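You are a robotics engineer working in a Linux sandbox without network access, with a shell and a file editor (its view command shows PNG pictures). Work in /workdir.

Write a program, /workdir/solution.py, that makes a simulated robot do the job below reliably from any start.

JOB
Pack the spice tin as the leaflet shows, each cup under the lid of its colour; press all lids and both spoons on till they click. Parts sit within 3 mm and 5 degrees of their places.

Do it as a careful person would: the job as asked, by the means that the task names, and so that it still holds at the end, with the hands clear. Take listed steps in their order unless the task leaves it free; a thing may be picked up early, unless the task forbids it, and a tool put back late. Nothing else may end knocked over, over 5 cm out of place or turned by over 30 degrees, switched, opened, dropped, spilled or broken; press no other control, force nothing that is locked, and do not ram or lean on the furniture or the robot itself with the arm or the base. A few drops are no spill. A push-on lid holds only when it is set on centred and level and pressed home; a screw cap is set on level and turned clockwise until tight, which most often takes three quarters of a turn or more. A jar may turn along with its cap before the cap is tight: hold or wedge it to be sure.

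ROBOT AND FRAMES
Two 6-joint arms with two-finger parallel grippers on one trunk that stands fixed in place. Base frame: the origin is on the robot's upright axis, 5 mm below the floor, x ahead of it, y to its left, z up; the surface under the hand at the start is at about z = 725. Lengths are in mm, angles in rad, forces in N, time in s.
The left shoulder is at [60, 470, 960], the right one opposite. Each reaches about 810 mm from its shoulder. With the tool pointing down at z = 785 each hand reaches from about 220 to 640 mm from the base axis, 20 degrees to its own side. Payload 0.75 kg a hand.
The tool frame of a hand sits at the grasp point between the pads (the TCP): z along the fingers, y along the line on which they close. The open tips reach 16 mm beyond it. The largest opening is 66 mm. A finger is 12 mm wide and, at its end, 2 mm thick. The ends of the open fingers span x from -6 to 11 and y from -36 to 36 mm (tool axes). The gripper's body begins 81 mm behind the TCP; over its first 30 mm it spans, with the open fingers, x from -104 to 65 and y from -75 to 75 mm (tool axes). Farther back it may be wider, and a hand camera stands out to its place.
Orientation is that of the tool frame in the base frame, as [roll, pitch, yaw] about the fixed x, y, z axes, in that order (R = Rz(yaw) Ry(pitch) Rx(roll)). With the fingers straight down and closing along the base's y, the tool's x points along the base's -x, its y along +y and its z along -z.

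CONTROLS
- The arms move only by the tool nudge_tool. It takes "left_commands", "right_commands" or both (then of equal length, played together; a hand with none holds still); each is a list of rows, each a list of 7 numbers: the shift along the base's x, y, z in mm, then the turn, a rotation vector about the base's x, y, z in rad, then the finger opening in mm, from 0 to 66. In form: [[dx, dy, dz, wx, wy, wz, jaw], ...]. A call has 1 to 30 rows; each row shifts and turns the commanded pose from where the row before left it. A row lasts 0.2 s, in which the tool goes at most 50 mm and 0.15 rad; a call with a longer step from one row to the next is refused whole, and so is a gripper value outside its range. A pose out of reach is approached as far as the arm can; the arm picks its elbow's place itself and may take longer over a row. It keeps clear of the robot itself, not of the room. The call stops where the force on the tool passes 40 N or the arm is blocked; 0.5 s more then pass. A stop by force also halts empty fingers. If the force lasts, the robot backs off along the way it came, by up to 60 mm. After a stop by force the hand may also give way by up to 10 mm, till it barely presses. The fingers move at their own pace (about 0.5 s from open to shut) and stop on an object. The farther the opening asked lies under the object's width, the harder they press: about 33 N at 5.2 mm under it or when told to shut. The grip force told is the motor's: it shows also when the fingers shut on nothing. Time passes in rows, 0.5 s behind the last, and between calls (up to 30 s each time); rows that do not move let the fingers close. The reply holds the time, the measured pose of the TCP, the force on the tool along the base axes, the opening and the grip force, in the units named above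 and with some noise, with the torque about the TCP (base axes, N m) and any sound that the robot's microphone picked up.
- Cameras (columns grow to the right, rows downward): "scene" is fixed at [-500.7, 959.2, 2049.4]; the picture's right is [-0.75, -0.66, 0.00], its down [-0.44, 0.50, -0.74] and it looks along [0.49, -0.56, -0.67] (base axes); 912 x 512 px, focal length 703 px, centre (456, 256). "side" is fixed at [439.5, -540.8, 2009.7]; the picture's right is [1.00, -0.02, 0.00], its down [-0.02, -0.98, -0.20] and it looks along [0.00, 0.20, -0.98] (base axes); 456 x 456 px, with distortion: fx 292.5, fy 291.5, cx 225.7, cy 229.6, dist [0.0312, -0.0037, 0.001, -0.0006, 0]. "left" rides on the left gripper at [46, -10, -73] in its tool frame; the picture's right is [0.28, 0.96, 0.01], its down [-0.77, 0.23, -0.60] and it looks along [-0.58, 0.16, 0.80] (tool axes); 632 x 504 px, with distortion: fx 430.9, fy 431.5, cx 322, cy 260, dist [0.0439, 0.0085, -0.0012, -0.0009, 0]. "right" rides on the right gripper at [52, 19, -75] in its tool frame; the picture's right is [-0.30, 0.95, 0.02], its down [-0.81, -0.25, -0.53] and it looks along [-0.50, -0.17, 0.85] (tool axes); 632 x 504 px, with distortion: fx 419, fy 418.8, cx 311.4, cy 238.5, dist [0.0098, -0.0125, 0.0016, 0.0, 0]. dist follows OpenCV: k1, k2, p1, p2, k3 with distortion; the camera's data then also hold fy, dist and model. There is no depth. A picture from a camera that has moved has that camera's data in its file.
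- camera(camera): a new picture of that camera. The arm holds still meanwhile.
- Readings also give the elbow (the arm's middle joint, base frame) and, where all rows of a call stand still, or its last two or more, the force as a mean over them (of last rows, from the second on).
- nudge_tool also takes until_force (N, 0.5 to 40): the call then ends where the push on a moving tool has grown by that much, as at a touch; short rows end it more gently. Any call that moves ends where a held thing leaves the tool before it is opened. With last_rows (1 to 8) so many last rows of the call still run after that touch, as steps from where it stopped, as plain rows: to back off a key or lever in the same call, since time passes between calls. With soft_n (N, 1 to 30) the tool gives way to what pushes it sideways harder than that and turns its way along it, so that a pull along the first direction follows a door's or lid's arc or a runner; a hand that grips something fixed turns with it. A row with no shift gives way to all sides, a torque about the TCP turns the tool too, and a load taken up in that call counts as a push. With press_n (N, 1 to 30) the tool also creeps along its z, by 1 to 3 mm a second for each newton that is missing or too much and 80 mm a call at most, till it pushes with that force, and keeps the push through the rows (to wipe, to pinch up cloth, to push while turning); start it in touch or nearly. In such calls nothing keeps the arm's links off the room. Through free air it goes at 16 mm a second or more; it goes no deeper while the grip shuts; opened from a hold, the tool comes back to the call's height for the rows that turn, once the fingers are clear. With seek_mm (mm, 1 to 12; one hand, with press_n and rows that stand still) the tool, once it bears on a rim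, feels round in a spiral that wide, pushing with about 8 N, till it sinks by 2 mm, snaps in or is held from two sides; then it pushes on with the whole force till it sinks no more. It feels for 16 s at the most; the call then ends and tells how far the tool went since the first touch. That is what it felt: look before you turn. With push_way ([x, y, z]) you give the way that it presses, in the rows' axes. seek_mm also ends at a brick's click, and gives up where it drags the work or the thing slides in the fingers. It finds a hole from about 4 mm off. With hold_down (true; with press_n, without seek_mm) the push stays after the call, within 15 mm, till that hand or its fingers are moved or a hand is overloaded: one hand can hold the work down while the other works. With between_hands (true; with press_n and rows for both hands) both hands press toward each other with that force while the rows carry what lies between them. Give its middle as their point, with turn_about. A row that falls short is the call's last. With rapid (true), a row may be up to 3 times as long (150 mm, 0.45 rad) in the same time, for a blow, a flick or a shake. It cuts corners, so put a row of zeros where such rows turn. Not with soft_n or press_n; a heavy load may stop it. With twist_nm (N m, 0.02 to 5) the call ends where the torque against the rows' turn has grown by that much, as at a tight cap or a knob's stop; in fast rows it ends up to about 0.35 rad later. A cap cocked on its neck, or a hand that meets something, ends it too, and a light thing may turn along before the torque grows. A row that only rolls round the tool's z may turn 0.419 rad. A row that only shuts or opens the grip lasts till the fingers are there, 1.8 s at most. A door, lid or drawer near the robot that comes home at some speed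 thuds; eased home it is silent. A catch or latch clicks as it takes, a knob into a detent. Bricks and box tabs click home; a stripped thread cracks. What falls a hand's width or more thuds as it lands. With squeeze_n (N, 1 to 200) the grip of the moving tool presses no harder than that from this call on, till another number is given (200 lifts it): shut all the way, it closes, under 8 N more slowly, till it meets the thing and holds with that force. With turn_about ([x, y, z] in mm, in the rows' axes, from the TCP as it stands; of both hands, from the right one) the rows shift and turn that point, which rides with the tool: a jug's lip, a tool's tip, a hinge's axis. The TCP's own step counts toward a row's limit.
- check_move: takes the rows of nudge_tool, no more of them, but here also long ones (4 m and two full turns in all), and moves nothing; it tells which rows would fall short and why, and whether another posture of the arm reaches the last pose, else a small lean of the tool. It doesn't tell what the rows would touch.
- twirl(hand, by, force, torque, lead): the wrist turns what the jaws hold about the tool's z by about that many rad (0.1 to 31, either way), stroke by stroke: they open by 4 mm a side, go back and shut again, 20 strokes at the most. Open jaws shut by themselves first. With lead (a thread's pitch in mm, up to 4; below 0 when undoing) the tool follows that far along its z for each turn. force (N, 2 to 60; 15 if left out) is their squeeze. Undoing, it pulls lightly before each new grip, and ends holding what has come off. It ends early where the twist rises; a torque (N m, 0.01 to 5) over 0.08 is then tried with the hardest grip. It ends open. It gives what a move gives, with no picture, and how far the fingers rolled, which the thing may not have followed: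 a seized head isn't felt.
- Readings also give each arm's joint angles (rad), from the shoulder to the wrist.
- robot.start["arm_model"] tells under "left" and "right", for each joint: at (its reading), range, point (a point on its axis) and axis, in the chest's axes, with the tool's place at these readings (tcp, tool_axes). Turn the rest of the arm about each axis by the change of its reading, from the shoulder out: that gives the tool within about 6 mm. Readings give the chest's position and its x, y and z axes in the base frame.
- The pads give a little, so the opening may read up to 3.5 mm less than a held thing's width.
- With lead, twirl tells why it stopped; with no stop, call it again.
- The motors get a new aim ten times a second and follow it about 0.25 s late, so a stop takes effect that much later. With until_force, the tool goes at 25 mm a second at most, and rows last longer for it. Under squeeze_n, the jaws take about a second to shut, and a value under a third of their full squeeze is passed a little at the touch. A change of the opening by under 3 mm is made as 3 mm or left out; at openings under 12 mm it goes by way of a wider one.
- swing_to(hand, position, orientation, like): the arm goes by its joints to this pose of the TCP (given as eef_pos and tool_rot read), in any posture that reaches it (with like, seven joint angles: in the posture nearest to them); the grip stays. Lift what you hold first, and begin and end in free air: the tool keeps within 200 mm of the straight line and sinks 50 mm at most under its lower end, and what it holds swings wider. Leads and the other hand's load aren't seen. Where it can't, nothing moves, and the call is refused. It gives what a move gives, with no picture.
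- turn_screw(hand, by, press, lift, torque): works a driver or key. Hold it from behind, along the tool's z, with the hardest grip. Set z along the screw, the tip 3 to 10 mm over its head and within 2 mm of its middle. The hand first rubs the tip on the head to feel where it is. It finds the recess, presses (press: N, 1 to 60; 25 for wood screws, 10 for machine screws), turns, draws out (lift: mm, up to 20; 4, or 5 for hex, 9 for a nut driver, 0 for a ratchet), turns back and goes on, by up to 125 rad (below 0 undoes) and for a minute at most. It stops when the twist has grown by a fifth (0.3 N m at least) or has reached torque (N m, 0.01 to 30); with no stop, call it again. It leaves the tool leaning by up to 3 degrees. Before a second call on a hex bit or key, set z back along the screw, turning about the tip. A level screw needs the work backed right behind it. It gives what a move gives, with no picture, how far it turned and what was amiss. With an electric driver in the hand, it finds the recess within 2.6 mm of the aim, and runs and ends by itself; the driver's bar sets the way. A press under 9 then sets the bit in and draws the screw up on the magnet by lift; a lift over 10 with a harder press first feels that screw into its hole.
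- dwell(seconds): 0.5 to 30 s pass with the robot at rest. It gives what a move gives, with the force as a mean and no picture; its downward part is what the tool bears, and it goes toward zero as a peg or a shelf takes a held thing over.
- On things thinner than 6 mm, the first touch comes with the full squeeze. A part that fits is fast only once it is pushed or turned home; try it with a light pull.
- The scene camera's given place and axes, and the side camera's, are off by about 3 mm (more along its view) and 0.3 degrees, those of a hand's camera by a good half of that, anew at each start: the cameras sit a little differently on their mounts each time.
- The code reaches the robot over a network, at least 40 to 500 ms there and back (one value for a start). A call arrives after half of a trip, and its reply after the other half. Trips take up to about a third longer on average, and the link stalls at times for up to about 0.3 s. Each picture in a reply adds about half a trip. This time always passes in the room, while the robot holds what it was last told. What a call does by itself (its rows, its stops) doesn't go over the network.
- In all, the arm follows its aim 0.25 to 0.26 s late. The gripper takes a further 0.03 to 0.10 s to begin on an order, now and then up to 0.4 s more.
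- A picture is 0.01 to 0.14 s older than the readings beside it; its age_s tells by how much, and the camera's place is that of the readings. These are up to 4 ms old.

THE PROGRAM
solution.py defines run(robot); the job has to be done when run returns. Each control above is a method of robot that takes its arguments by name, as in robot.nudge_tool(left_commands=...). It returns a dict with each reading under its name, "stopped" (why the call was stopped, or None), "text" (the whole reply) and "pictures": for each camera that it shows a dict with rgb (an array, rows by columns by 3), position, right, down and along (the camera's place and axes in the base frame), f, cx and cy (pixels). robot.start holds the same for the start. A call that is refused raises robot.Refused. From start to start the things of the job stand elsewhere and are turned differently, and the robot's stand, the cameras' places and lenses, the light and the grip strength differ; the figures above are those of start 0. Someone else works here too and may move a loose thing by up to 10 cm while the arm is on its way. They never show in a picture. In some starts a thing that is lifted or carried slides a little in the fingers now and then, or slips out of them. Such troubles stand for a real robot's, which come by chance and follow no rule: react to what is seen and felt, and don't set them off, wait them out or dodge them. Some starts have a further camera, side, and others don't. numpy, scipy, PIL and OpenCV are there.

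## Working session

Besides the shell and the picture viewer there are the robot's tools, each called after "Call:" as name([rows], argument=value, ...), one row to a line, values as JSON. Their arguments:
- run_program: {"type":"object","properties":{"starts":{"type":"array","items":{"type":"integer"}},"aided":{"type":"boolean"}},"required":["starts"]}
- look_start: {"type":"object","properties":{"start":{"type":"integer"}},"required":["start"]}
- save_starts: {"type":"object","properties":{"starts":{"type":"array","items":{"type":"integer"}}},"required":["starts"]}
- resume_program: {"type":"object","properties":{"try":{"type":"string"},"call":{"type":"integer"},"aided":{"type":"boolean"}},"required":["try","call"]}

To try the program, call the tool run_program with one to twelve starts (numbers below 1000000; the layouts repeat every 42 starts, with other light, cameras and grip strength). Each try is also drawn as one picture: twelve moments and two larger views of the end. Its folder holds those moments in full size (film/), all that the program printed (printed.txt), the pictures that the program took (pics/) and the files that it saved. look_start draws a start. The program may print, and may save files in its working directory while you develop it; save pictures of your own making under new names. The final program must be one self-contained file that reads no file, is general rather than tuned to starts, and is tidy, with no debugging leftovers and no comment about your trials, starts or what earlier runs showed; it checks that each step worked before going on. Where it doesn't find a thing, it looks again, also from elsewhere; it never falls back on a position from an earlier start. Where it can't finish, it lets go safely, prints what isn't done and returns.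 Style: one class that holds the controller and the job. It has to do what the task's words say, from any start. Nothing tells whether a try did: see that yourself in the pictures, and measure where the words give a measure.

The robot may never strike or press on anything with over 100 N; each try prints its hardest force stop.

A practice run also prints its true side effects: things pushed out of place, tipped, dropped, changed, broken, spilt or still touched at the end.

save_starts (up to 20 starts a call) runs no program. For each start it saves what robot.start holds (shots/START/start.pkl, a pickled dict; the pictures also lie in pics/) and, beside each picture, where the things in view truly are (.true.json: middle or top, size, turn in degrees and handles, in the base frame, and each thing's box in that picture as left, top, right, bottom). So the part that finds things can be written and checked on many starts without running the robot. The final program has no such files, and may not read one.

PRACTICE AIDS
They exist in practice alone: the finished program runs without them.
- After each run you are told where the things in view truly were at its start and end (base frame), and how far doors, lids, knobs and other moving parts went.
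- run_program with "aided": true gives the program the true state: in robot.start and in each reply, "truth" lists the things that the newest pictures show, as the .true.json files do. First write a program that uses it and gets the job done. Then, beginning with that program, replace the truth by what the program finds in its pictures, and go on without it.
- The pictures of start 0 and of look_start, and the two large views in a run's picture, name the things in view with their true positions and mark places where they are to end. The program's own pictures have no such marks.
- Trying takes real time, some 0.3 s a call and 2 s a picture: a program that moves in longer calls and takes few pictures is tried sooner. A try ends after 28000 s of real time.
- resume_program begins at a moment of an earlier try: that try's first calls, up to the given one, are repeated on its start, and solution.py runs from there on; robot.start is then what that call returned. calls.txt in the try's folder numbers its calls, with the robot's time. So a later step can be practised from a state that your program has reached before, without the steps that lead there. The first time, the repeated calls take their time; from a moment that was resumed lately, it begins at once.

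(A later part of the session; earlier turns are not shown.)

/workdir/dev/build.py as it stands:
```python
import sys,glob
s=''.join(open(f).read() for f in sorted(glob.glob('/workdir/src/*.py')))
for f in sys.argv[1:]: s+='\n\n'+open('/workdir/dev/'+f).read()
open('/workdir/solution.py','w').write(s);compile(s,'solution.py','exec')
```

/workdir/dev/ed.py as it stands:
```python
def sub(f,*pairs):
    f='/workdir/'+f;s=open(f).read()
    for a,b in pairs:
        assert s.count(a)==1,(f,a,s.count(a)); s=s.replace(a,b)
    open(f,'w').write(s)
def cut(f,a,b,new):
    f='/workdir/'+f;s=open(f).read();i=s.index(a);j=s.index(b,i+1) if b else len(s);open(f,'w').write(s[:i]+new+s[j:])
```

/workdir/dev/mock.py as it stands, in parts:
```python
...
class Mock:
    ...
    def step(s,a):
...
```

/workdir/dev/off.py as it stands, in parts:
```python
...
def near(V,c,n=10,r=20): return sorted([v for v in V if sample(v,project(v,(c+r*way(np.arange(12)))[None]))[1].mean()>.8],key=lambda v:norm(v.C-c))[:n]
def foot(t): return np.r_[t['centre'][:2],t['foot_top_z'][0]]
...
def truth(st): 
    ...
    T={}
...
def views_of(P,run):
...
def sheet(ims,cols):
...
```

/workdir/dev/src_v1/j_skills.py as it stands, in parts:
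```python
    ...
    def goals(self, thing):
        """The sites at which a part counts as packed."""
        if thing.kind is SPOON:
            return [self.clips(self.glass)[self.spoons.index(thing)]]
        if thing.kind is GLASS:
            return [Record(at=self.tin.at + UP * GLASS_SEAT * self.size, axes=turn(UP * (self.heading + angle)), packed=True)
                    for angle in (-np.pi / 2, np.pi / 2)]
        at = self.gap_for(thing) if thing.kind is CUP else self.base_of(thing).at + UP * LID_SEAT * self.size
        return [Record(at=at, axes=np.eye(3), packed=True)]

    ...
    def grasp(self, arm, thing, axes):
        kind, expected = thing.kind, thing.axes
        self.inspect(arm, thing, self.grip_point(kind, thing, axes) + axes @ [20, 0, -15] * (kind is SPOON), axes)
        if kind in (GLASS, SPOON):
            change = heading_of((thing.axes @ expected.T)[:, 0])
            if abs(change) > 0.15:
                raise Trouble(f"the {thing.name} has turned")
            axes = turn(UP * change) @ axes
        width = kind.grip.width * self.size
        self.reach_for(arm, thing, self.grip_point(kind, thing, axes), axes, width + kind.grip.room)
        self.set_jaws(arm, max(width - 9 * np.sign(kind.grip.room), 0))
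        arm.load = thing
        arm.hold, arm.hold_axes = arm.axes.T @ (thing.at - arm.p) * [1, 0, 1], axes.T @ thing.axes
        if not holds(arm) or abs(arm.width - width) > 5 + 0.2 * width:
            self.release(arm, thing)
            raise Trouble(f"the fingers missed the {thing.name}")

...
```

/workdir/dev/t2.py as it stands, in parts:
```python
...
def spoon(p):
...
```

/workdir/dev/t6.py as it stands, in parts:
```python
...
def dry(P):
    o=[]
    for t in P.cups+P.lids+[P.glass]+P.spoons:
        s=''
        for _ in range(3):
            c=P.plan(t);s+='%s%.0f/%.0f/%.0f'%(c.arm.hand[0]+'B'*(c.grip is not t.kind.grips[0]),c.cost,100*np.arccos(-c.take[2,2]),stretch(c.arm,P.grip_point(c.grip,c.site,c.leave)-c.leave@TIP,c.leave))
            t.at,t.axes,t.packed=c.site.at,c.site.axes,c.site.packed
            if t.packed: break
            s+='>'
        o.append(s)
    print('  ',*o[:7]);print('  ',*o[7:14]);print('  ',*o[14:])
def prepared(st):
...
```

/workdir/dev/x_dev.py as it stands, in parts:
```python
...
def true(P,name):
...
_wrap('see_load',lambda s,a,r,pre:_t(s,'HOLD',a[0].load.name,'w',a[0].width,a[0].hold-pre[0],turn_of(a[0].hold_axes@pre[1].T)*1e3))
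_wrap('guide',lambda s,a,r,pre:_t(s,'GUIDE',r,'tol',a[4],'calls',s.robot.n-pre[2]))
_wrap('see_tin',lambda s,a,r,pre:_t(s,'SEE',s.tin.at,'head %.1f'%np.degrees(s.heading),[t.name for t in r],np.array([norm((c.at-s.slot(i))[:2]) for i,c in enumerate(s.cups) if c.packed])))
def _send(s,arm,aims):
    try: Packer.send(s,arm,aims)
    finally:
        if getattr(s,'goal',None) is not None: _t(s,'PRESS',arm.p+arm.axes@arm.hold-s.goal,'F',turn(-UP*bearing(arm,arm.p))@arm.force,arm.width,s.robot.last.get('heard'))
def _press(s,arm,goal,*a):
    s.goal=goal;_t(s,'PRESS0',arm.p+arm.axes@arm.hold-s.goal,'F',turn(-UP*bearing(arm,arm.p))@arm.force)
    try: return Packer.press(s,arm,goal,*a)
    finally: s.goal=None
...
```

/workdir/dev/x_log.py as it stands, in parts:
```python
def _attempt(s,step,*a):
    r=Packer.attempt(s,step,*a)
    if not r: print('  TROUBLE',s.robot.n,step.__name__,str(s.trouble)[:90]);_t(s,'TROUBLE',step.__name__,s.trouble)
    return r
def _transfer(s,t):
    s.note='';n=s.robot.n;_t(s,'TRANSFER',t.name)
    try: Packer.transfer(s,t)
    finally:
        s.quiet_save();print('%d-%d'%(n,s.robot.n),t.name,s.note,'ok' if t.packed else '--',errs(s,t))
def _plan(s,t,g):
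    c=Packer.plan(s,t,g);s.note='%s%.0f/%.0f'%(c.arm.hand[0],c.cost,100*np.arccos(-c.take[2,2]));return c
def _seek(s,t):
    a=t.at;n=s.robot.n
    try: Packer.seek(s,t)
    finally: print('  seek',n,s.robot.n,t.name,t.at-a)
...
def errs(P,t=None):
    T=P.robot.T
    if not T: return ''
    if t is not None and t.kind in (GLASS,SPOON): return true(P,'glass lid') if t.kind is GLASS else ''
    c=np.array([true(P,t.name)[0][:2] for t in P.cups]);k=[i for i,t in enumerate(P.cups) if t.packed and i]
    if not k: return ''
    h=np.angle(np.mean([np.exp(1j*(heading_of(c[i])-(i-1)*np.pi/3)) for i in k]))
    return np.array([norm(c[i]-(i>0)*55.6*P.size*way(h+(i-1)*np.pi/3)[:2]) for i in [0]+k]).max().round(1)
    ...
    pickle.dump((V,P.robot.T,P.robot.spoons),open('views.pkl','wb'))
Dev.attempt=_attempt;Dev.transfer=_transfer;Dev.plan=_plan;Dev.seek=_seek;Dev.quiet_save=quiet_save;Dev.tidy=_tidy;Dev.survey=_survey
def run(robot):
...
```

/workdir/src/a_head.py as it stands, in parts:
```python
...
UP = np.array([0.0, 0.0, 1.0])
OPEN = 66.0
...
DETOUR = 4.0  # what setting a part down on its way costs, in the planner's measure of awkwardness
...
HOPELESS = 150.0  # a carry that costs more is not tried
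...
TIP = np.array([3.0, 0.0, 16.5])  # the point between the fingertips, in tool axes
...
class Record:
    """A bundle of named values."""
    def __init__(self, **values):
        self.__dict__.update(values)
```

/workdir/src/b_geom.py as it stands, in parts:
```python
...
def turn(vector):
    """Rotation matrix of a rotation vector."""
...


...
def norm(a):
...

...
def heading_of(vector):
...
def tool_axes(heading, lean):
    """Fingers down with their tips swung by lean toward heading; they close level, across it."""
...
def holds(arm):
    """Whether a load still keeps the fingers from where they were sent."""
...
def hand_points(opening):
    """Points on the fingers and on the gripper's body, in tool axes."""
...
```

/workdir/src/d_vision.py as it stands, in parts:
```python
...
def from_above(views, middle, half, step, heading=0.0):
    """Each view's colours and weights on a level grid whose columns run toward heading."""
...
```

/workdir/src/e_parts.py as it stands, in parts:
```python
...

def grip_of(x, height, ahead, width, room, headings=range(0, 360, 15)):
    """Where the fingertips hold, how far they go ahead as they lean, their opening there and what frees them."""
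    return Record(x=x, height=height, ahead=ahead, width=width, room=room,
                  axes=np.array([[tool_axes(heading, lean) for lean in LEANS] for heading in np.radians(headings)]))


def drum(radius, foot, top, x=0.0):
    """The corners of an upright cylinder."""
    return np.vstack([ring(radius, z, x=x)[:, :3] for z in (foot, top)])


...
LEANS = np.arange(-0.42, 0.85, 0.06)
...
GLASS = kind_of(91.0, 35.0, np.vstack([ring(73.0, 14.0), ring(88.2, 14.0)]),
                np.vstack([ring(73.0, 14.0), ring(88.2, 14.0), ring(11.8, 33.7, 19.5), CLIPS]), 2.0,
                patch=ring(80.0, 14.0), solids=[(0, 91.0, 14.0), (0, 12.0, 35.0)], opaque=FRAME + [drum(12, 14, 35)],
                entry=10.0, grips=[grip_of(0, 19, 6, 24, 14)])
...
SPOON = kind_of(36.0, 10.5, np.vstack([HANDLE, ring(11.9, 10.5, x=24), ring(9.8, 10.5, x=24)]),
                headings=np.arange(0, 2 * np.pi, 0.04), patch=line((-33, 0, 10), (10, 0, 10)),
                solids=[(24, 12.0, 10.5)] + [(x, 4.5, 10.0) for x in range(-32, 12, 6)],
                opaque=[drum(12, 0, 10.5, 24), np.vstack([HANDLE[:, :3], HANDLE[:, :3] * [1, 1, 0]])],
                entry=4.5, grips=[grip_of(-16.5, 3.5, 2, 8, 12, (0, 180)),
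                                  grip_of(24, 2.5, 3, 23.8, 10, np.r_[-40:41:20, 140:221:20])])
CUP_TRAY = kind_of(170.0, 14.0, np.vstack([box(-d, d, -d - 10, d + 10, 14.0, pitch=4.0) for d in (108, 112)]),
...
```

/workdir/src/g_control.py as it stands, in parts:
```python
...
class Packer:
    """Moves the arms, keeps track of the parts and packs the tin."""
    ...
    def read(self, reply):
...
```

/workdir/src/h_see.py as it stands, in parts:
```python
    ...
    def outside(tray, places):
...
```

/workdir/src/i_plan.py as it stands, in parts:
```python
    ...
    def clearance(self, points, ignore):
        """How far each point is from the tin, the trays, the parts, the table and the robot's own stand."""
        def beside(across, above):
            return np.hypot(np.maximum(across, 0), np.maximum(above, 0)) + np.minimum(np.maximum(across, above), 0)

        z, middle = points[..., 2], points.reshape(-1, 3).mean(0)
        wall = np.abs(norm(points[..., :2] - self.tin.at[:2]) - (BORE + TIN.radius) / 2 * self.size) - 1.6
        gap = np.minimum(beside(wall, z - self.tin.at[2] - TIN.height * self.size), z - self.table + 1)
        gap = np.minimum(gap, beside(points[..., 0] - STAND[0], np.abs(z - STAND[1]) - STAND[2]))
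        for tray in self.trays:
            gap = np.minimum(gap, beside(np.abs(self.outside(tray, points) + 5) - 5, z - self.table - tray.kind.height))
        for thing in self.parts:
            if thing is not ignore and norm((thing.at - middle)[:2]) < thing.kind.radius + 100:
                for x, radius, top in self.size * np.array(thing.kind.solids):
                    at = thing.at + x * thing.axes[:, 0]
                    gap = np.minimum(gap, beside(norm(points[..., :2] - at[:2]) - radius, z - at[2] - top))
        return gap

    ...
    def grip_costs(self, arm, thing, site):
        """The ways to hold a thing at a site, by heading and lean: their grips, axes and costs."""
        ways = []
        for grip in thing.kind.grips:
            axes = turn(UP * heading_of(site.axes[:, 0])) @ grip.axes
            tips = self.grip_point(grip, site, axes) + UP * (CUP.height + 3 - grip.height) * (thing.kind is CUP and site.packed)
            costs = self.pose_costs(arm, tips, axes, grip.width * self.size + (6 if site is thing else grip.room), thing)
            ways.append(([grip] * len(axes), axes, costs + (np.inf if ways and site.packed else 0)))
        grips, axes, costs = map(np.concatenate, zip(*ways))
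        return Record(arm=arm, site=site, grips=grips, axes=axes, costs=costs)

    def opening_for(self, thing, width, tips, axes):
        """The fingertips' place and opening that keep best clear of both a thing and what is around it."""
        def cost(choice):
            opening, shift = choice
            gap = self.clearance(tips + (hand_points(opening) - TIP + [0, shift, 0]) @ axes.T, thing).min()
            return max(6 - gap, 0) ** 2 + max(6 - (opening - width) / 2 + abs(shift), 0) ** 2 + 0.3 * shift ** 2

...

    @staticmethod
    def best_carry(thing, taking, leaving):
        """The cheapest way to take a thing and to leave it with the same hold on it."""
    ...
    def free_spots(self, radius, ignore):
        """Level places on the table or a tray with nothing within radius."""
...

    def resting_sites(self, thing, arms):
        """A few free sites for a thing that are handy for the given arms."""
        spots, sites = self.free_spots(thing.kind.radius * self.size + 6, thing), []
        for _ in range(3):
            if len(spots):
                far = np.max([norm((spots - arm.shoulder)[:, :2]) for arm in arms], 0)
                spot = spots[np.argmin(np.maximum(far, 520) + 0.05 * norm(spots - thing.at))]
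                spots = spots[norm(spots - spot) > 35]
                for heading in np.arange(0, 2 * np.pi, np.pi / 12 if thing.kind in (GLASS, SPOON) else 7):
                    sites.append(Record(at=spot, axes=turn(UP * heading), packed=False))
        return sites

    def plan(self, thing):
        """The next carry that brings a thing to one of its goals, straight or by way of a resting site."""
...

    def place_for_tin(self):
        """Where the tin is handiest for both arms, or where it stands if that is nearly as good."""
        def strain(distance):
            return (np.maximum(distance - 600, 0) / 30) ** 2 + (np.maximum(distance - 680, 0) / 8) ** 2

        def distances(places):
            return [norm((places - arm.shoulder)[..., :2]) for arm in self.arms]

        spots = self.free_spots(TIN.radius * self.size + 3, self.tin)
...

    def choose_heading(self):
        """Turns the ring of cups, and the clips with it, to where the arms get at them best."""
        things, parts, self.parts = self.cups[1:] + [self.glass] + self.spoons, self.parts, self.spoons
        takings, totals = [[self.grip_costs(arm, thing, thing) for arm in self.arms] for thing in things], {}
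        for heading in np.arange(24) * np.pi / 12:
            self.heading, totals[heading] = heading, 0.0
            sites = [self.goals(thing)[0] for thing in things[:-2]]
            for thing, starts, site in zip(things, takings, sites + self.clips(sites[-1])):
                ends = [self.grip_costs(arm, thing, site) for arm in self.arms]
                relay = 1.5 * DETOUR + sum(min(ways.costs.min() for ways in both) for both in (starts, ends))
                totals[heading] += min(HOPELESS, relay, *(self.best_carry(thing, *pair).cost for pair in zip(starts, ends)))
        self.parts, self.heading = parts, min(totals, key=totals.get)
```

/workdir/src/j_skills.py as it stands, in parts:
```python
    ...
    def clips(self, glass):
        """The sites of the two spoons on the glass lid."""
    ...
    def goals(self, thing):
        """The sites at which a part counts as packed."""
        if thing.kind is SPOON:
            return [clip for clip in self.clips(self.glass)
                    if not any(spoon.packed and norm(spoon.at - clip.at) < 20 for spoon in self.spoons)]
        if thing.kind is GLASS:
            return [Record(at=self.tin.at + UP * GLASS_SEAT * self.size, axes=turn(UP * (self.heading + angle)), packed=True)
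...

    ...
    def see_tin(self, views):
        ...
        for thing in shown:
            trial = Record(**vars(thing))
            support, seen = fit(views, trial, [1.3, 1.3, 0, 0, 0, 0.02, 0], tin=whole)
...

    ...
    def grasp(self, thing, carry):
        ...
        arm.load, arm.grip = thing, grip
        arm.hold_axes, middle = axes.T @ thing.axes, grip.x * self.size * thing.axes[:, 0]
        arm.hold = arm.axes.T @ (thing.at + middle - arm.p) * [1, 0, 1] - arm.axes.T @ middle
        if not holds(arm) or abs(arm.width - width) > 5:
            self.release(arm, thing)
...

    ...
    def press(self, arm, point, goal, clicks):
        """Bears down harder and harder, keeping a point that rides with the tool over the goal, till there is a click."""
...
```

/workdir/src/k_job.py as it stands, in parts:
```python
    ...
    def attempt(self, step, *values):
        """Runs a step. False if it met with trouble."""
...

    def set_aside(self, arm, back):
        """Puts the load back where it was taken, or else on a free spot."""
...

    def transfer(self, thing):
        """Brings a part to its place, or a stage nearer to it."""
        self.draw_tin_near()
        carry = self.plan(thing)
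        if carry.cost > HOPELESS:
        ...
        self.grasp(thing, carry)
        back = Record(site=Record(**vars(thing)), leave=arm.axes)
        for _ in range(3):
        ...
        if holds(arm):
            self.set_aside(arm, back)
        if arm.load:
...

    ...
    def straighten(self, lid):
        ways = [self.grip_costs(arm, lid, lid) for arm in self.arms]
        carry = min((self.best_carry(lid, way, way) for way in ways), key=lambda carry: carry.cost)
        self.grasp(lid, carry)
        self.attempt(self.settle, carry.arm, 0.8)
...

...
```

```bash
cd /workdir; cat > dev/t7.py <<'E'
exec(open('/workdir/dev/t6.py').read().split("if __name__")[0])
ims=[]
for st in map(int,sys.argv[1:]):
    P=prepared(st);V,T=views_of(P,sorted(glob.glob(f'/workdir/runs/*_start{st}/views.pkl'))[-1].split('/')[-2]);P.parts=P.spoons
    for s in P.spoons:
        o=[P.outside(P.trays[1],s.at+x*s.axes[:,0]) for x in (-36,-16,24)]
        w=P.grip_costs(P.left,s,s)
        print(st,s.at.round(),round(np.degrees(heading_of(s.axes[:,0]))),np.round(o),w.costs.min(1).round())
    c=(P.spoons[0].at+P.spoons[1].at)/2+UP*10
    num=0;den=0
    for col,w in from_above(near(V,c,4,40),c,100,.5): num=num+col*w[...,None];den=den+w[...,None]
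    im=(num/(den+1e-6)).clip(0,255).astype(np.uint8).copy();t=P.trays[1]
    for d in (0,10): cv2.polylines(im,[np.array([((t.at+t.axes[:,:2]@((t.half-d)*k)-c)[:2]*2+200) for k in ([1,1],[1,-1],[-1,-1],[-1,1])]).astype(np.int32)],True,(0,255,255))
    ims.append(im[::-1])
sheet(ims,4)
E
python dev/t7.py 9 28 10 11 19 25 8 38
```

```text
9 [451. 157. 733.] -57 [-16. -22. -26.] [ 4. inf  0.  0.  0.  4. 27.  1.  1. inf inf inf]
9 [422. 262. 732.] 110 [-29. -26. -22.] [  1.   0. 111. 125. 125.  inf  inf  86. 123. 125. 110.  99.]
28 [393. 139. 717.] 113 [-21. -28. -18.] [inf  0. 68. 60. inf inf inf 76. 73. 69. 97. 91.]
28 [370. 240. 717.] 93 [-14. -16. -20.] [105. 105.  78. 108. 117. 111.  inf  81. 109. 116. 105. 123.]
10 [429. 254. 717.] -82 [-15. -17. -23.] [ 69.  68.  71. 106. 111. 101.  75. 102. 110. 107. 124.  inf]
10 [429. 341. 717.] -90 [-20. -20. -20.] [ 35.  36.  96. 122. 124. 121.  98.  97. 120. 125. 123. 127.]
11 [228. 193. 731.] 94 [-25. -26. -29.] [720. 519. 517. 517. 681.  inf  inf  88. 527. 538. 545. 381.]
11 [240. 106. 730.] -82 [-27. -27. -27.] [517.  inf  17. 328. 518. 240.  14. 160. 487.  inf  inf  inf]
19 [361. 246. 718.] 88 [-14. -18. -27.] [56. 52.  3. 28. 32. 38. inf  3. 18. 31. 35. 30.]
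19 [386. 136. 718.] -79 [-25. -25. -24.] [  1.   2.  38.  76. 105.  85.  73.  72.  83. 106.  inf  inf]
25 [379.  98. 721.] 96 [-19. -22. -27.] [ 6.  5.  5. 29. 36. inf inf  5. 23. 38. 33. 22.]
25 [399.   6. 722.] -72 [-19. -20. -23.] [ 18.  inf  56.  97. 123. 117.  79.  62. 106.  inf  inf  inf]
8 [460. 192. 721.] 100 [-25. -24. -22.] [  3.   2.  84. 117. 130. 128.  inf  72. 116. 130. 108.  84.]
8 [469. 112. 720.] -89 [-26. -24. -20.] [  2.   3.  73. 119. 106. 127. 120.  90. 122. 106.  inf  inf]
38 [409. 275. 728.] -101 [-24. -23. -20.] [  5.   5.  81. 115. 112. 127. 109. 101. 117. 111. 126. 128.]
38 [401. 187. 728.] 91 [-21. -25. -20.] [  1.   1. 111. 128. 115. 128.  inf 111. 128. 116. 126.  95.]
```

View /workdir/v/a.png

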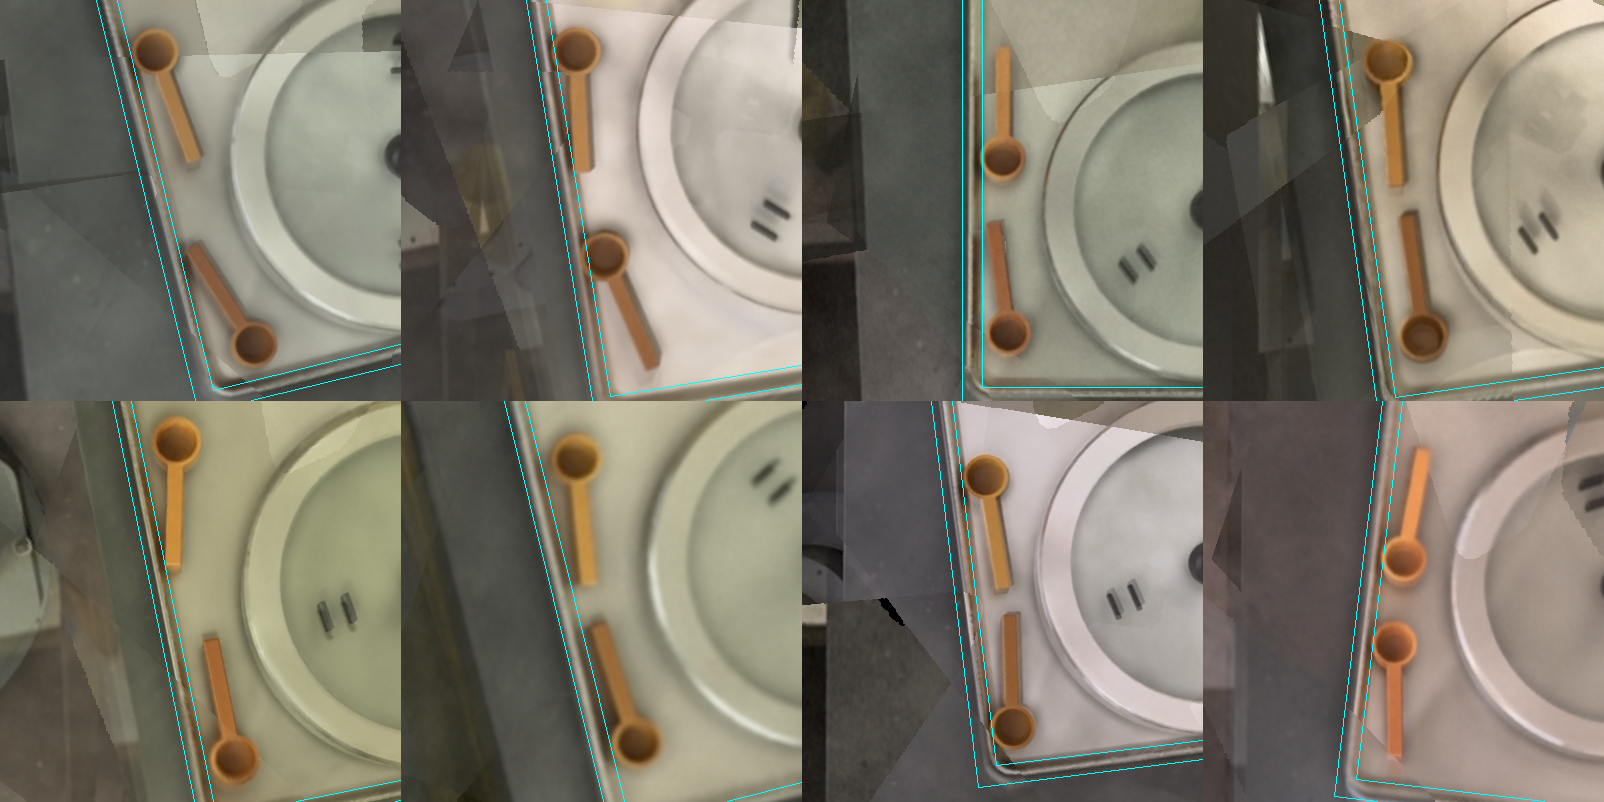

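```bash
cd /workdir; python - <<'E'
exec(open('/workdir/dev/ed.py').read())
sub('src/i_plan.py',('self.outside(tray, points) + 5) - 5,','self.outside(tray, points) + 4) - 3.5,'),('(6 if site is thing','(3 if site is thing'))
cut('src/i_plan.py','        def cost(choice):','    @staticmethod','''        def cost(sides):
            hand = hand_points(width + sum(sides)) - TIP + [0, (sides[1] - sides[0]) / 2, 0]
            gap = self.clearance(tips + hand @ axes.T, thing).min()
            return sum(max(6 - room, 0) ** 2 for room in (gap, *sides)) + 100 * (width + sum(sides) > OPEN)

        sides = min(product((1.5, 2.5, 3.5, 4.5, 6), repeat=2), key=cost)
        return tips + (sides[1] - sides[0]) / 2 * axes[:, 1], width + sum(sides)

''')
E
python dev/t7.py 9 28 10 11 19 25 8 38; grep -n "STAND" src/*.py | head; cat > /tmp/q.py <<'E'
exec(open('/workdir/dev/t6.py').read().split("if __name__")[0])
P=prepared(11);P.parts=P.spoons
for s in P.spoons:
    w=P.grip_costs(P.left,s,s);print(np.minimum(w.costs,999).round().astype(int)[:,::2])
    w=P.grip_costs(P.right,s,s);print(w.costs.min(1).round())
E
python /tmp/q.py
```

```text
9 [451. 157. 733.] -57 [-16. -22. -26.] [ 0. inf  0.  0.  0.  0.  2.  1.  1. inf inf inf]
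9 [422. 262. 732.] 110 [-29. -26. -22.] [ 1.  0. 56. 61. 59. inf inf 46. 52. 61. 61. 21.]
28 [393. 139. 717.] 113 [-21. -28. -18.] [inf  0. 71. 82. inf inf inf 73. 81. 67. 86. 76.]
28 [370. 240. 717.] 93 [-14. -16. -20.] [32. 33. 70. 72. 87. 85. inf 33. 73. 86. 85. 78.]
10 [429. 254. 717.] -82 [-15. -17. -23.] [ 6.  7. 26. 36. 46. 42.  6. 35. 45. 41. 86. inf]
10 [429. 341. 717.] -90 [-20. -20. -20.] [ 2.  2. 45. 76. 92. 81. 76. 68. 79. 93. 77. 87.]
11 [228. 193. 731.] 94 [-25. -26. -29.] [720. 519. 517. 517. 681.  inf  inf  88. 527. 538. 545. 381.]
11 [240. 106. 730.] -82 [-27. -27. -27.] [517.  inf  12. 328. 518. 240.   6. 160. 487.  inf  inf  inf]
19 [361. 246. 718.] 88 [-14. -18. -27.] [ 6.  5.  0.  2.  4.  4. inf  1.  2.  3.  3.  2.]
19 [386. 136. 718.] -79 [-25. -25. -24.] [ 0.  1.  7. 13. 35. 27.  6.  7. 27. 36. inf inf]
25 [379.  98. 721.] 96 [-19. -22. -27.] [ 1.  0.  1.  3.  4. inf inf  1.  3.  3.  2.  2.]
25 [399.   6. 722.] -72 [-19. -20. -23.] [ 2. inf 21. 31. 48. 52. 46. 26. 41. inf inf inf]
8 [460. 192. 721.] 100 [-25. -24. -22.] [ 1.  0. 42. 56. 65. 72. inf 38. 48. 65. 56. 36.]
8 [469. 112. 720.] -89 [-26. -24. -20.] [ 0.  1. 45. 61. 85. 80. 81. 58. 82. 87. inf inf]
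38 [409. 275. 728.] -101 [-24. -23. -20.] [ 0.  1. 53. 66. 88. 80. 79. 64. 80. 88. 79. 90.]
38 [401. 187. 728.] 91 [-21. -25. -20.] [ 1.  0. 75. 82. 86. 83. inf 49. 76. 85. 83. 46.]
src/a_head.py:19:STAND = (182.0, 815.0, 28.0)  # the robot's own plate: its front edge, middle height and half thickness
src/i_plan.py:12:        gap = np.minimum(gap, beside(points[..., 0] - STAND[0], np.abs(z - STAND[1]) - STAND[2]))
[[720 843 999 999 999 999 999 999 999 999 999]
 [708 837 924 896 882 890 916 815 678 519 604]
 [574 612 701 845 839 877 868 764 624 517 616]
 [675 798 881 920 926 926 868 764 624 517 616]
 [681 802 884 920 999 999 999 999 999 999 999]
 [999 999 999 999 999 999 999 999 999 999 999]
 [999 999 999 999 999 999 999 999 999 999 999]
 [668 794 880 857 830 659 547 487 475 310 152]
 [668 794 880 919 925 926 870 770 632 527 628]
 [668 794 880 919 925 928 874 775 640 538 642]
 [574 612 700 844 925 929 876 778 644 545 651]
 [381 612 700 844 839 656 876 778 644 545 651]]
[498.  inf 690. 559. 616.  inf  inf  inf  inf  inf  inf  inf]
[[554 597 680 822 861 798 854 793 657 517 621]
 [999 999 999 999 999 999 999 999 999 999 999]
 [649 605 592 836 815 610 417 242  89  12  29]
 [649 682 611 803 765 679 565 507 454 393 346]
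 [518 569 620 672 722 632 621 673 616 551 657]
 [240 390 553 727 818 632 554 717 617 505 660]
 [  6   6 185 408 657 632 426 390 615 461 357]
 [160 319 497 689 819 633 497 670 605 445 632]
 [487 560 638 717 795 633 638 709 999 999 999]
 [999 999 999 999 999 999 999 999 999 999 999]
 [999 999 999 999 999 999 999 999 999 999 999]
 [999 999 999 999 999 999 999 999 999 999 999]]
[ inf 499.  inf  inf  inf 241.   7. 452. 531. 422.  31.   3.]
```

```bash
cd /workdir; cat > /tmp/q.py <<'E'
exec(open('/workdir/dev/t6.py').read().split("if __name__")[0])
o=[]
for st in range(40):
    T=truth(st)
    if 'glass tin lid' not in T: print('none',st);continue
    g=foot(T['glass tin lid']);l=np.mean([foot(t) for n,t in T.items() if n.endswith('cup lid')],0)
    o.append((int(g[0]),int(g[1]),int(np.degrees(heading_of(l-g))),st))
print(sorted(o)[:16])
P=prepared(11);P.parts=P.spoons
for s in P.spoons:
  for tilt in (0.2,0.25,0.3,0.35,0.4,0.5):
    g=grip_of(-4,3.5,2,8,12,(0,180));g.axes=np.vstack([turn([t,0,0])@g.axes for t in (-tilt,tilt)])
    SPOON.grips=[g];s.kind=SPOON
    print(tilt,[(w.costs.min(1).round(),LEANS[w.costs.argmin()%len(LEANS)].round(2)) for w in (P.grip_costs(a,s,s) for a in P.arms)])
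E
python /tmp/q.py
```

```text
[(340, 163, 102, 11), (376, 147, 98, 15), (383, 296, 96, 34), (388, 162, 97, 35), (397, 233, 102, 33), (401, 267, 95, 4), (417, 171, 103, 1), (418, 120, 99, 3), (426, 125, 98, 6), (427, 278, 114, 30), (428, 190, 95, 39), (432, 93, 104, 13), (438, 258, 101, 5), (457, 252, 90, 37), (460, 126, 89, 32), (470, 125, 103, 18)]
0.2 [(array([603.,  inf, 486.,  inf]), np.float64(0.66)), (array([ inf, 345., 334., 333.]), np.float64(0.0))]
0.25 [(array([441.,  inf, 354.,  inf]), np.float64(0.66)), (array([ inf, 375., 236., 235.]), np.float64(0.0))]
0.3 [(array([471.,  inf, 285.,  inf]), np.float64(0.78)), (array([ inf, 428., 150., 151.]), np.float64(0.06))]
0.35 [(array([572.,  inf, 212.,  inf]), np.float64(0.84)), (array([ inf, 364.,  33.,  32.]), np.float64(-0.12))]
0.4 [(array([462.,  inf, 284.,  inf]), np.float64(0.84)), (array([ inf, 292.,   2.,   1.]), np.float64(-0.12))]
0.5 [(array([255.,  inf,  inf,  inf]), np.float64(0.84)), (array([ inf, 173.,   2.,   1.]), np.float64(0.0))]
0.2 [(array([ 75.,  35.,  inf, 406.]), np.float64(0.6)), (array([ 74.,  inf, 329.,  inf]), np.float64(-0.42))]
0.25 [(array([  4.,   7.,  inf, 429.]), np.float64(-0.42)), (array([  3., 438., 193.,  inf]), np.float64(-0.42))]
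0.3 [(array([  2.,   7.,  inf, 282.]), np.float64(-0.42)), (array([  1., 263., 218.,  inf]), np.float64(-0.18))]
0.35 [(array([  3.,   8.,  inf, 158.]), np.float64(-0.42)), (array([  1.,  54., 195.,  inf]), np.float64(0.0))]
0.4 [(array([  5.,   9.,  inf, 246.]), np.float64(-0.36)), (array([  1.,   2., 219.,  inf]), np.float64(0.0))]
0.5 [(array([ inf,  22.,  inf, 262.]), np.float64(0.48)), (array([ 1.,  2., 50., inf]), np.float64(0.0))]
```

```bash
cd /workdir; python - <<'E'
exec(open('/workdir/dev/ed.py').read())
cut('src/e_parts.py','def grip_of(','def drum(','''def grip_of(x, height, ahead, width, room, headings=np.arange(24) * np.pi / 12, tilts=(0.0,)):
    """Where the fingertips hold, how far they go ahead as they lean, their opening there and what frees them."""
    axes = [[turn([tilt, 0, 0]) @ tool_axes(heading, lean) for lean in LEANS] for tilt, heading in product(tilts, headings)]
    return Record(x=x, height=height, ahead=ahead, width=width, room=room, axes=np.array(axes))


''')
sub('src/e_parts.py',('''grip_of(-16.5, 3.5, 2, 8, 12, (0, 180)),''','grip_of(-16.5, 3.5, 2, 8, 12, (0, np.pi)),'),('grip_of(24, 2.5, 3, 23.8, 10, np.r_[-40:41:20, 140:221:20])','grip_of(-4, 4.5, 2, 8, 12, (0, np.pi), (-0.42, -0.2, 0, 0.2, 0.42))'))
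sub('src/j_skills.py',('''        arm.hold_axes, middle = axes.T @ thing.axes, grip.x * self.size * thing.axes[:, 0]
        arm.hold = arm.axes.T @ (thing.at + middle - arm.p) * [1, 0, 1] - arm.axes.T @ middle
''','''        arm.hold, arm.hold_axes = arm.axes.T @ (thing.at - arm.p) * [1, 0, 1], axes.T @ thing.axes
'''))
sub('dev/x_log.py',("'GUIDE',r,'tol',a[4],","'GUIDE',r,'to',np.array(a[4][-1:]),"),('def _press(s,arm,goal,*a):\n    s.goal=goal;','def _press(s,arm,point,goal,*a):\n    s.goal=goal;s.point=point;'),
("'PRESS0',arm.p+arm.axes@arm.hold","'PRESS0',arm.p+arm.axes@point"),("'PRESS',arm.p+arm.axes@arm.hold","'PRESS',arm.p+arm.axes@s.point"),('Packer.press(s,arm,goal,*a)','Packer.press(s,arm,point,goal,*a)'),
('def _plan(s,t,g):\n    c=Packer.plan(s,t,g);','def _plan(s,t):\n    c=Packer.plan(s,t);'),
("[t.name for t in r],","' '.join(t.name[:2] for t in r),"))
E
(timeout 560 python dev/t6.py 23 24 9 12 28 19 > /tmp/a.txt 2>&1 &  timeout 560 python dev/t6.py 38 8 10 25 36 11 > /tmp/b.txt 2>&1; wait); cat /tmp/a.txt /tmp/b.txt | awk 'NR%4==0||NR%4==1'
```

```text
23 [655. 699.] [-87. -13.] [584. 652.] heading 225 5
   l3/48/559 l2/42/548 l3/48/551
24 [645. 763.] [-85.  28.] [598. 686.] heading 225 4
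   l6/54/581 l4/48/571 l6/48/582
9 [640. 668.] [-65.  -1.] [595. 626.] heading 105 5
   l1/42/545 l3/24/569 rinf/42/508
12 [634. 688.] [-89.   9.] [578. 625.] heading 45 7
   l2/42/544 l2/42/553 l3/48/558
28 [627. 651.] [-12. -38.] [590. 672.] heading 345 4
   l5/48/579 l10/0/516>l6/48/585 lB44/27/534>r35/72/497
19 [613. 647.] [-24.  -2.] [595. 633.] heading 225 5
   l2/42/551 lB7/21/414>l1/30/553 l2/36/554
38 [626. 614.] [-65. -33.] [560. 601.] heading 225 7
   l1/30/543 l1/18/545 l2/24/551
8 [602. 701.] [-49.  18.] [580. 656.] heading 225 6
   l3/48/563 l4/36/564 l3/48/555
10 [690. 604.] [-58.  51.] [696. 527.] heading 180 9
   l0/0/531 lB6/23/487>l1/0/486 l3/6/547
25 [611. 804.] [-52. -20.] [556. 787.] heading 345 5
   l16/24/545>r11/60/455 r5/48/439 lB6/31/547>r1/30/542
36 [446. 802.] [0. 0.] [446. 802.] heading 180 5
   r1/36/380 r3/48/365 r1/6/495
11 [477. 579.] [0. 0.] [477. 579.] heading 180 11
   l0/18/547 lB7/45/336>l1/6/536 lB6/42/414>l1/24/547Traceback (most recent call last):
  File "<stdin>", line 14, in <module>
  File "<string>", line 4, in sub
AssertionError: ('/workdir/dev/x_log.py', "'GUIDE',r,'tol',a[4],", 0)
```

```bash
cd /workdir; grep -n GUIDE dev/x_log.py; cat > /tmp/q.py <<'E'
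exec(open('/workdir/dev/t6.py').read().split("if __name__")[0])
for st in (9,28):
    P=prepared(st);P.tin.at=P.place_for_tin();P.choose_heading()
    for t in P.cups+P.lids+[P.glass]:
        g=P.goals(t)[0];t.at,t.axes,t.packed=g.at,g.axes,True
    for s in P.spoons:
        print('take',[P.grip_costs(a,s,s).costs.min(1).round() for a in P.arms])
    for g in P.goals(s): print('leave',g.at,[P.grip_costs(a,s,g).costs[:2,::2].round() for a in P.arms])
    for arms in ([P.left],P.arms): print([x.at for x in P.resting_sites(s,arms)[::24]])
E
python /tmp/q.py
```

```text
take [array([inf, inf, inf, inf, inf, inf, inf, inf, inf, inf, inf, inf]), array([ 0., inf,  1.,  3.,  0., inf,  0., inf,  0., inf,  2., inf])]
take [array([inf, inf, inf, inf, inf, inf, inf, inf, inf, inf, inf, inf]), array([1., 0., 9., 2., 1., 0., 1., 0., 1., 0., 2., 1.])]
leave [437.54  26.51 789.2 ] [array([[ 3.,  6., inf, inf, inf, inf, inf, inf, inf, inf, inf],
       [inf, inf, inf, inf, inf, inf, inf,  3.,  2., 10., 26.]]), array([[ 2.,  2.,  3.,  5., inf, inf, inf, inf, inf, inf, inf],
       [inf, inf, inf, inf, inf,  3.,  2.,  2.,  2., 10., 27.]])]
leave [462.46 -66.51 789.2 ] [array([[ 2.,  2.,  2., inf, inf, inf, inf, inf, inf, inf, inf],
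       [inf, inf, inf, inf,  3.,  1.,  1.,  1.,  2., 10., 31.]]), array([[inf, inf, inf, inf, inf, inf, inf, inf, inf, inf, inf],
       [inf, inf, inf, inf, inf, inf, inf, inf, inf, inf, inf]])]
[array([450.  , 270.  , 733.01]), array([460.  , 235.  , 733.01]), array([445.  , 305.  , 733.01])]
[array([580.  ,   0.  , 729.01]), array([565.  ,  40.  , 729.01]), array([545.  ,  70.  , 729.01])]
take [array([inf, inf,  6., 12., inf, inf, inf, inf, inf, inf, inf, inf]), array([inf,  0., inf,  1., inf,  0., inf,  0.,  2.,  0.,  2.,  1.])]
take [array([inf, inf, inf, inf, inf, inf, inf, inf, inf, inf, inf, inf]), array([32., 33., 34., 34., 25., 25.,  7.,  7.,  5.,  5.,  4.,  4.])]
leave [529.24 -68.19 776.68] [array([[inf, inf, inf, inf, inf,  3.,  1.,  1.,  2., 10., 28.],
       [ 2.,  2.,  3., inf, inf, inf, inf, inf, inf, inf, inf]]), array([[inf, inf, inf, inf, inf, inf, inf, inf, inf, inf, inf],
       [inf, inf, inf, inf, inf, inf, inf, inf, inf, inf, inf]])]
leave [430.76 -41.81 776.68] [array([[inf, inf, inf,  2.,  0.,  0.,  1.,  1.,  2., 13., 35.],
       [ 2., inf, inf, inf, inf, inf, inf, inf, inf, inf, inf]]), array([[inf, inf, inf, inf, inf, inf, inf, inf, inf, inf, inf],
       [inf, inf, inf, inf, inf, inf, inf, inf,  5., 11., 27.]])]
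[array([410.  , 240.  , 716.96]), array([405.  , 275.  , 716.96]), array([420.  , 205.  , 716.96])]
[array([445.  , 150.  , 716.96]), array([605.  ,   0.  , 712.96]), array([555.  ,  60.  , 712.96])]
```

```bash
cd /workdir; python - <<'E'
exec(open('/workdir/dev/ed.py').read())
cut('src/i_plan.py','    def resting_sites(','    def place_for_tin(','''    def resting_spots(self, thing, first, second):
        """A few free spots at which one arm might leave a thing for another."""
        spots = self.free_spots(thing.kind.radius * self.size + 5, thing)
        for favour in (0, 50, -50):
            if len(spots):
                far = np.maximum(norm((spots - first.shoulder)[:, :2]) + favour, norm((spots - second.shoulder)[:, :2]) - favour)
                spot = spots[np.argmin(np.maximum(far, 520) + 0.05 * norm(spots - thing.at))]
                spots = spots[norm(spots - spot) > 20]
                yield spot

    def detours(self, thing, taking, arm):
        """Carries of a thing to resting sites, each with the ways in which an arm can take it on from there."""
        headings = np.arange(24 if thing.kind in (GLASS, SPOON) else 1) * np.pi / 12
        for spot, heading in product(self.resting_spots(thing, taking.arm, arm), headings):
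            site = Record(at=spot, axes=turn(UP * heading), packed=False)
            yield self.best_carry(thing, taking, self.grip_costs(taking.arm, thing, site)), self.grip_costs(arm, thing, site)

    def plans(self, thing, goals):
        """For each goal, the next carry that brings a thing there, straight or by way of a resting site."""
        takings, known = [self.grip_costs(arm, thing, thing) for arm in self.arms], {}
        for goal in goals:
            ends = [self.grip_costs(arm, thing, goal) for arm in self.arms]
            best = cheapest(self.best_carry(thing, *pair) for pair in zip(takings, ends))
            for taking, end in product(takings, ends):
                if taking.costs.min() + DETOUR + end.costs.min() < best.cost:
                    if (taking, end.arm) not in known:
                        known[taking, end.arm] = list(self.detours(thing, taking, end.arm))
                    for carry, onward in known[taking, end.arm]:
                        cost = carry.cost + DETOUR + self.best_carry(thing, onward, end).cost
                        best = cheapest([best, carry.but(cost=cost)])
            yield best

''')
cut('src/i_plan.py','    def choose_heading(',None,'''    def choose_heading(self):
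        """Turns the ring of cups, and the clips with it, to where the arms get at them best."""
        headings, sites = np.arange(24) * np.pi / 12, []
        for self.heading in headings:
            goals = [self.goals(thing)[0] for thing in self.cups[1:] + [self.glass]]
            sites.append(goals + 2 * self.clips(goals[-1]))
        things, parts, self.parts = self.cups[1:] + [self.glass] + self.spoons + self.spoons[::-1], self.parts, self.spoons
        costs = np.array([[min(carry.cost, HOPELESS) for carry in self.plans(*pair)] for pair in zip(things, zip(*sites))])
        totals = costs[:-4].sum(0) + [costs[-4:-2].sum(0), costs[-2:].sum(0)]
        swap, best = np.unravel_index(totals.argmin(), totals.shape)
        self.parts, self.heading, self.spoons = parts, headings[best], self.spoons[::-1] if swap else self.spoons
''')
sub('src/a_head.py',('''        self.__dict__.update(values)
''','''        self.__dict__.update(values)

    def but(self, **changes):
        return Record(**{**vars(self), **changes})


def cheapest(choices):
    return min(choices, key=lambda choice: choice.cost)
'''))
sub('src/j_skills.py',('''            return [clip for clip in self.clips(self.glass)
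                    if not any(spoon.packed and norm(spoon.at - clip.at) < 20 for spoon in self.spoons)]
''','''            return [self.clips(self.glass)[self.spoons.index(thing)]]
'''),('trial = Record(**vars(thing))','trial = thing.but()'))
cut('src/k_job.py','    def set_aside(','    def transfer(','''    def set_aside(self, back):
        """Puts the load back where it was taken, or else on a free spot."""
        arm = back.arm
        for spot in [back.site.at, *self.resting_spots(arm.load, arm, arm)]:
            if holds(arm):
                self.attempt(self.put, back.but(site=back.site.but(at=spot)))

''')
sub('src/k_job.py',('self.plan(thing)','cheapest(self.plans(thing, self.goals(thing)))'),('Record(site=Record(**vars(thing)), leave=arm.axes)','carry.but(site=thing.but(), leave=arm.axes)'),('self.set_aside(arm, back)','self.set_aside(back)'),
('''        ways = [self.grip_costs(arm, lid, lid) for arm in self.arms]
        carry = min((self.best_carry(lid, way, way) for way in ways), key=lambda carry: carry.cost)
''','''        carry = cheapest(self.best_carry(lid, *[self.grip_costs(arm, lid, lid)] * 2) for arm in self.arms)
'''))
sub('dev/t6.py',('P.plan(t)','cheapest(P.plans(t,P.goals(t)))'))
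E
(timeout 560 python dev/t6.py 23 24 9 12 28 19 > /tmp/a.txt 2>&1 &  timeout 560 python dev/t6.py 38 8 10 25 36 11 > /tmp/b.txt 2>&1; wait); cat /tmp/a.txt /tmp/b.txt | awk 'NR%4==0||NR%4==1'; grep -n "GUIDE\|def _press\|def _plan" dev/*.py | cut -c1-60
```

```text
23 [655. 699.] [-87. -13.] [584. 652.] heading 225 36
   l3/48/559 l3/48/551 l2/42/548
24 [645. 763.] [-85.  28.] [598. 686.] heading 225 24
   l6/54/581 l6/54/571 l5/48/571
9 [640. 668.] [-65.  -1.] [595. 626.] heading 45 37
   l1/42/545 l3/36/567 lB7/0/512>l3/48/556
12 [634. 688.] [-89.   9.] [578. 625.] heading 45 51
   l2/42/544 l2/42/553 l3/48/558
28 [627. 651.] [-12. -38.] [590. 672.] heading 225 61
   l7/48/587 l8/0/489>l4/48/569 lB12/44/386>l3/48/556
19 [613. 647.] [-24.  -2.] [595. 633.] heading 225 65
   l2/42/551 l2/36/554 lB7/21/404>l1/30/553
38 [626. 614.] [-65. -33.] [560. 601.] heading 225 14
   l1/30/543 l2/24/551 l1/18/545
8 [602. 701.] [-49.  18.] [580. 656.] heading 225 41
   l3/48/563 l3/48/555 l4/36/564
10 [690. 604.] [-58.  51.] [696. 527.] heading 180 20
   l0/0/531 l3/0/486 lB6/23/487>l1/6/547
25 [611. 804.] [-52. -20.] [556. 787.] heading 345 29
   l11/24/542>r7/54/465 r5/48/519 r3/24/553
36 [446. 802.] [0. 0.] [446. 802.] heading 150 35
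   r2/42/395 r0/6/433 r3/48/409
11 [477. 579.] [0. 0.] [477. 579.] heading 180 64
   l0/18/547 lB6/42/406>l0/6/536 lB7/42/352>l2/24/542
dev/x_dev.py:63:_wrap('guide',lambda s,a,r,pre:_t(s,'GUIDE',
dev/x_dev.py:69:def _press(s,arm,goal,*a):
dev/x_log.py:10:def _plan(s,t,g):
```

```bash
cd /workdir; python - <<'E'
exec(open('/workdir/dev/ed.py').read())
sub('dev/x_dev.py',("'GUIDE',r,'tol',a[4],","'GUIDE',r,'to',np.array(a[4][-1:]),"),('def _press(s,arm,goal,*a):\n    s.goal=goal;','def _press(s,arm,point,goal,*a):\n    s.goal=goal;s.point=point;'),
("'PRESS0',arm.p+arm.axes@arm.hold","'PRESS0',arm.p+arm.axes@point"),("'PRESS',arm.p+arm.axes@arm.hold","'PRESS',arm.p+arm.axes@s.point"),('Packer.press(s,arm,goal,*a)','Packer.press(s,arm,point,goal,*a)'),
("[t.name for t in r],","' '.join(t.name[:2] for t in r),"))
cut('dev/x_log.py','def _plan(','def _seek(','''def _grasp(s,t,c):
    s.note='%s%.0f/%.0f'%(c.arm.hand[0],c.cost,100*np.arccos(-c.take[2,2]));Packer.grasp(s,t,c)
''')
sub('dev/x_log.py',('Dev.plan=_plan','Dev.grasp=_grasp'),("print('%d-%d'%(n,s.robot.n),t.name,s.note,'ok' if t.packed else '--',errs(s,t))","print('%d'%s.robot.n,t.name[:2],s.note,errs(s,t) if t.packed else '>',end='; ')"),
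("print('  TROUBLE',s.robot.n,step.__name__,str(s.trouble)[:90])","print('\\n T',s.robot.n,str(s.trouble)[4:70])"),
("return true(P,'glass lid') if t.kind is GLASS else ''","return true(P,'glass lid')[0] if t.kind is GLASS else 'ok'"))
E
python dev/build.py x_dev.py x_log.py
```

```text
(no output)
```

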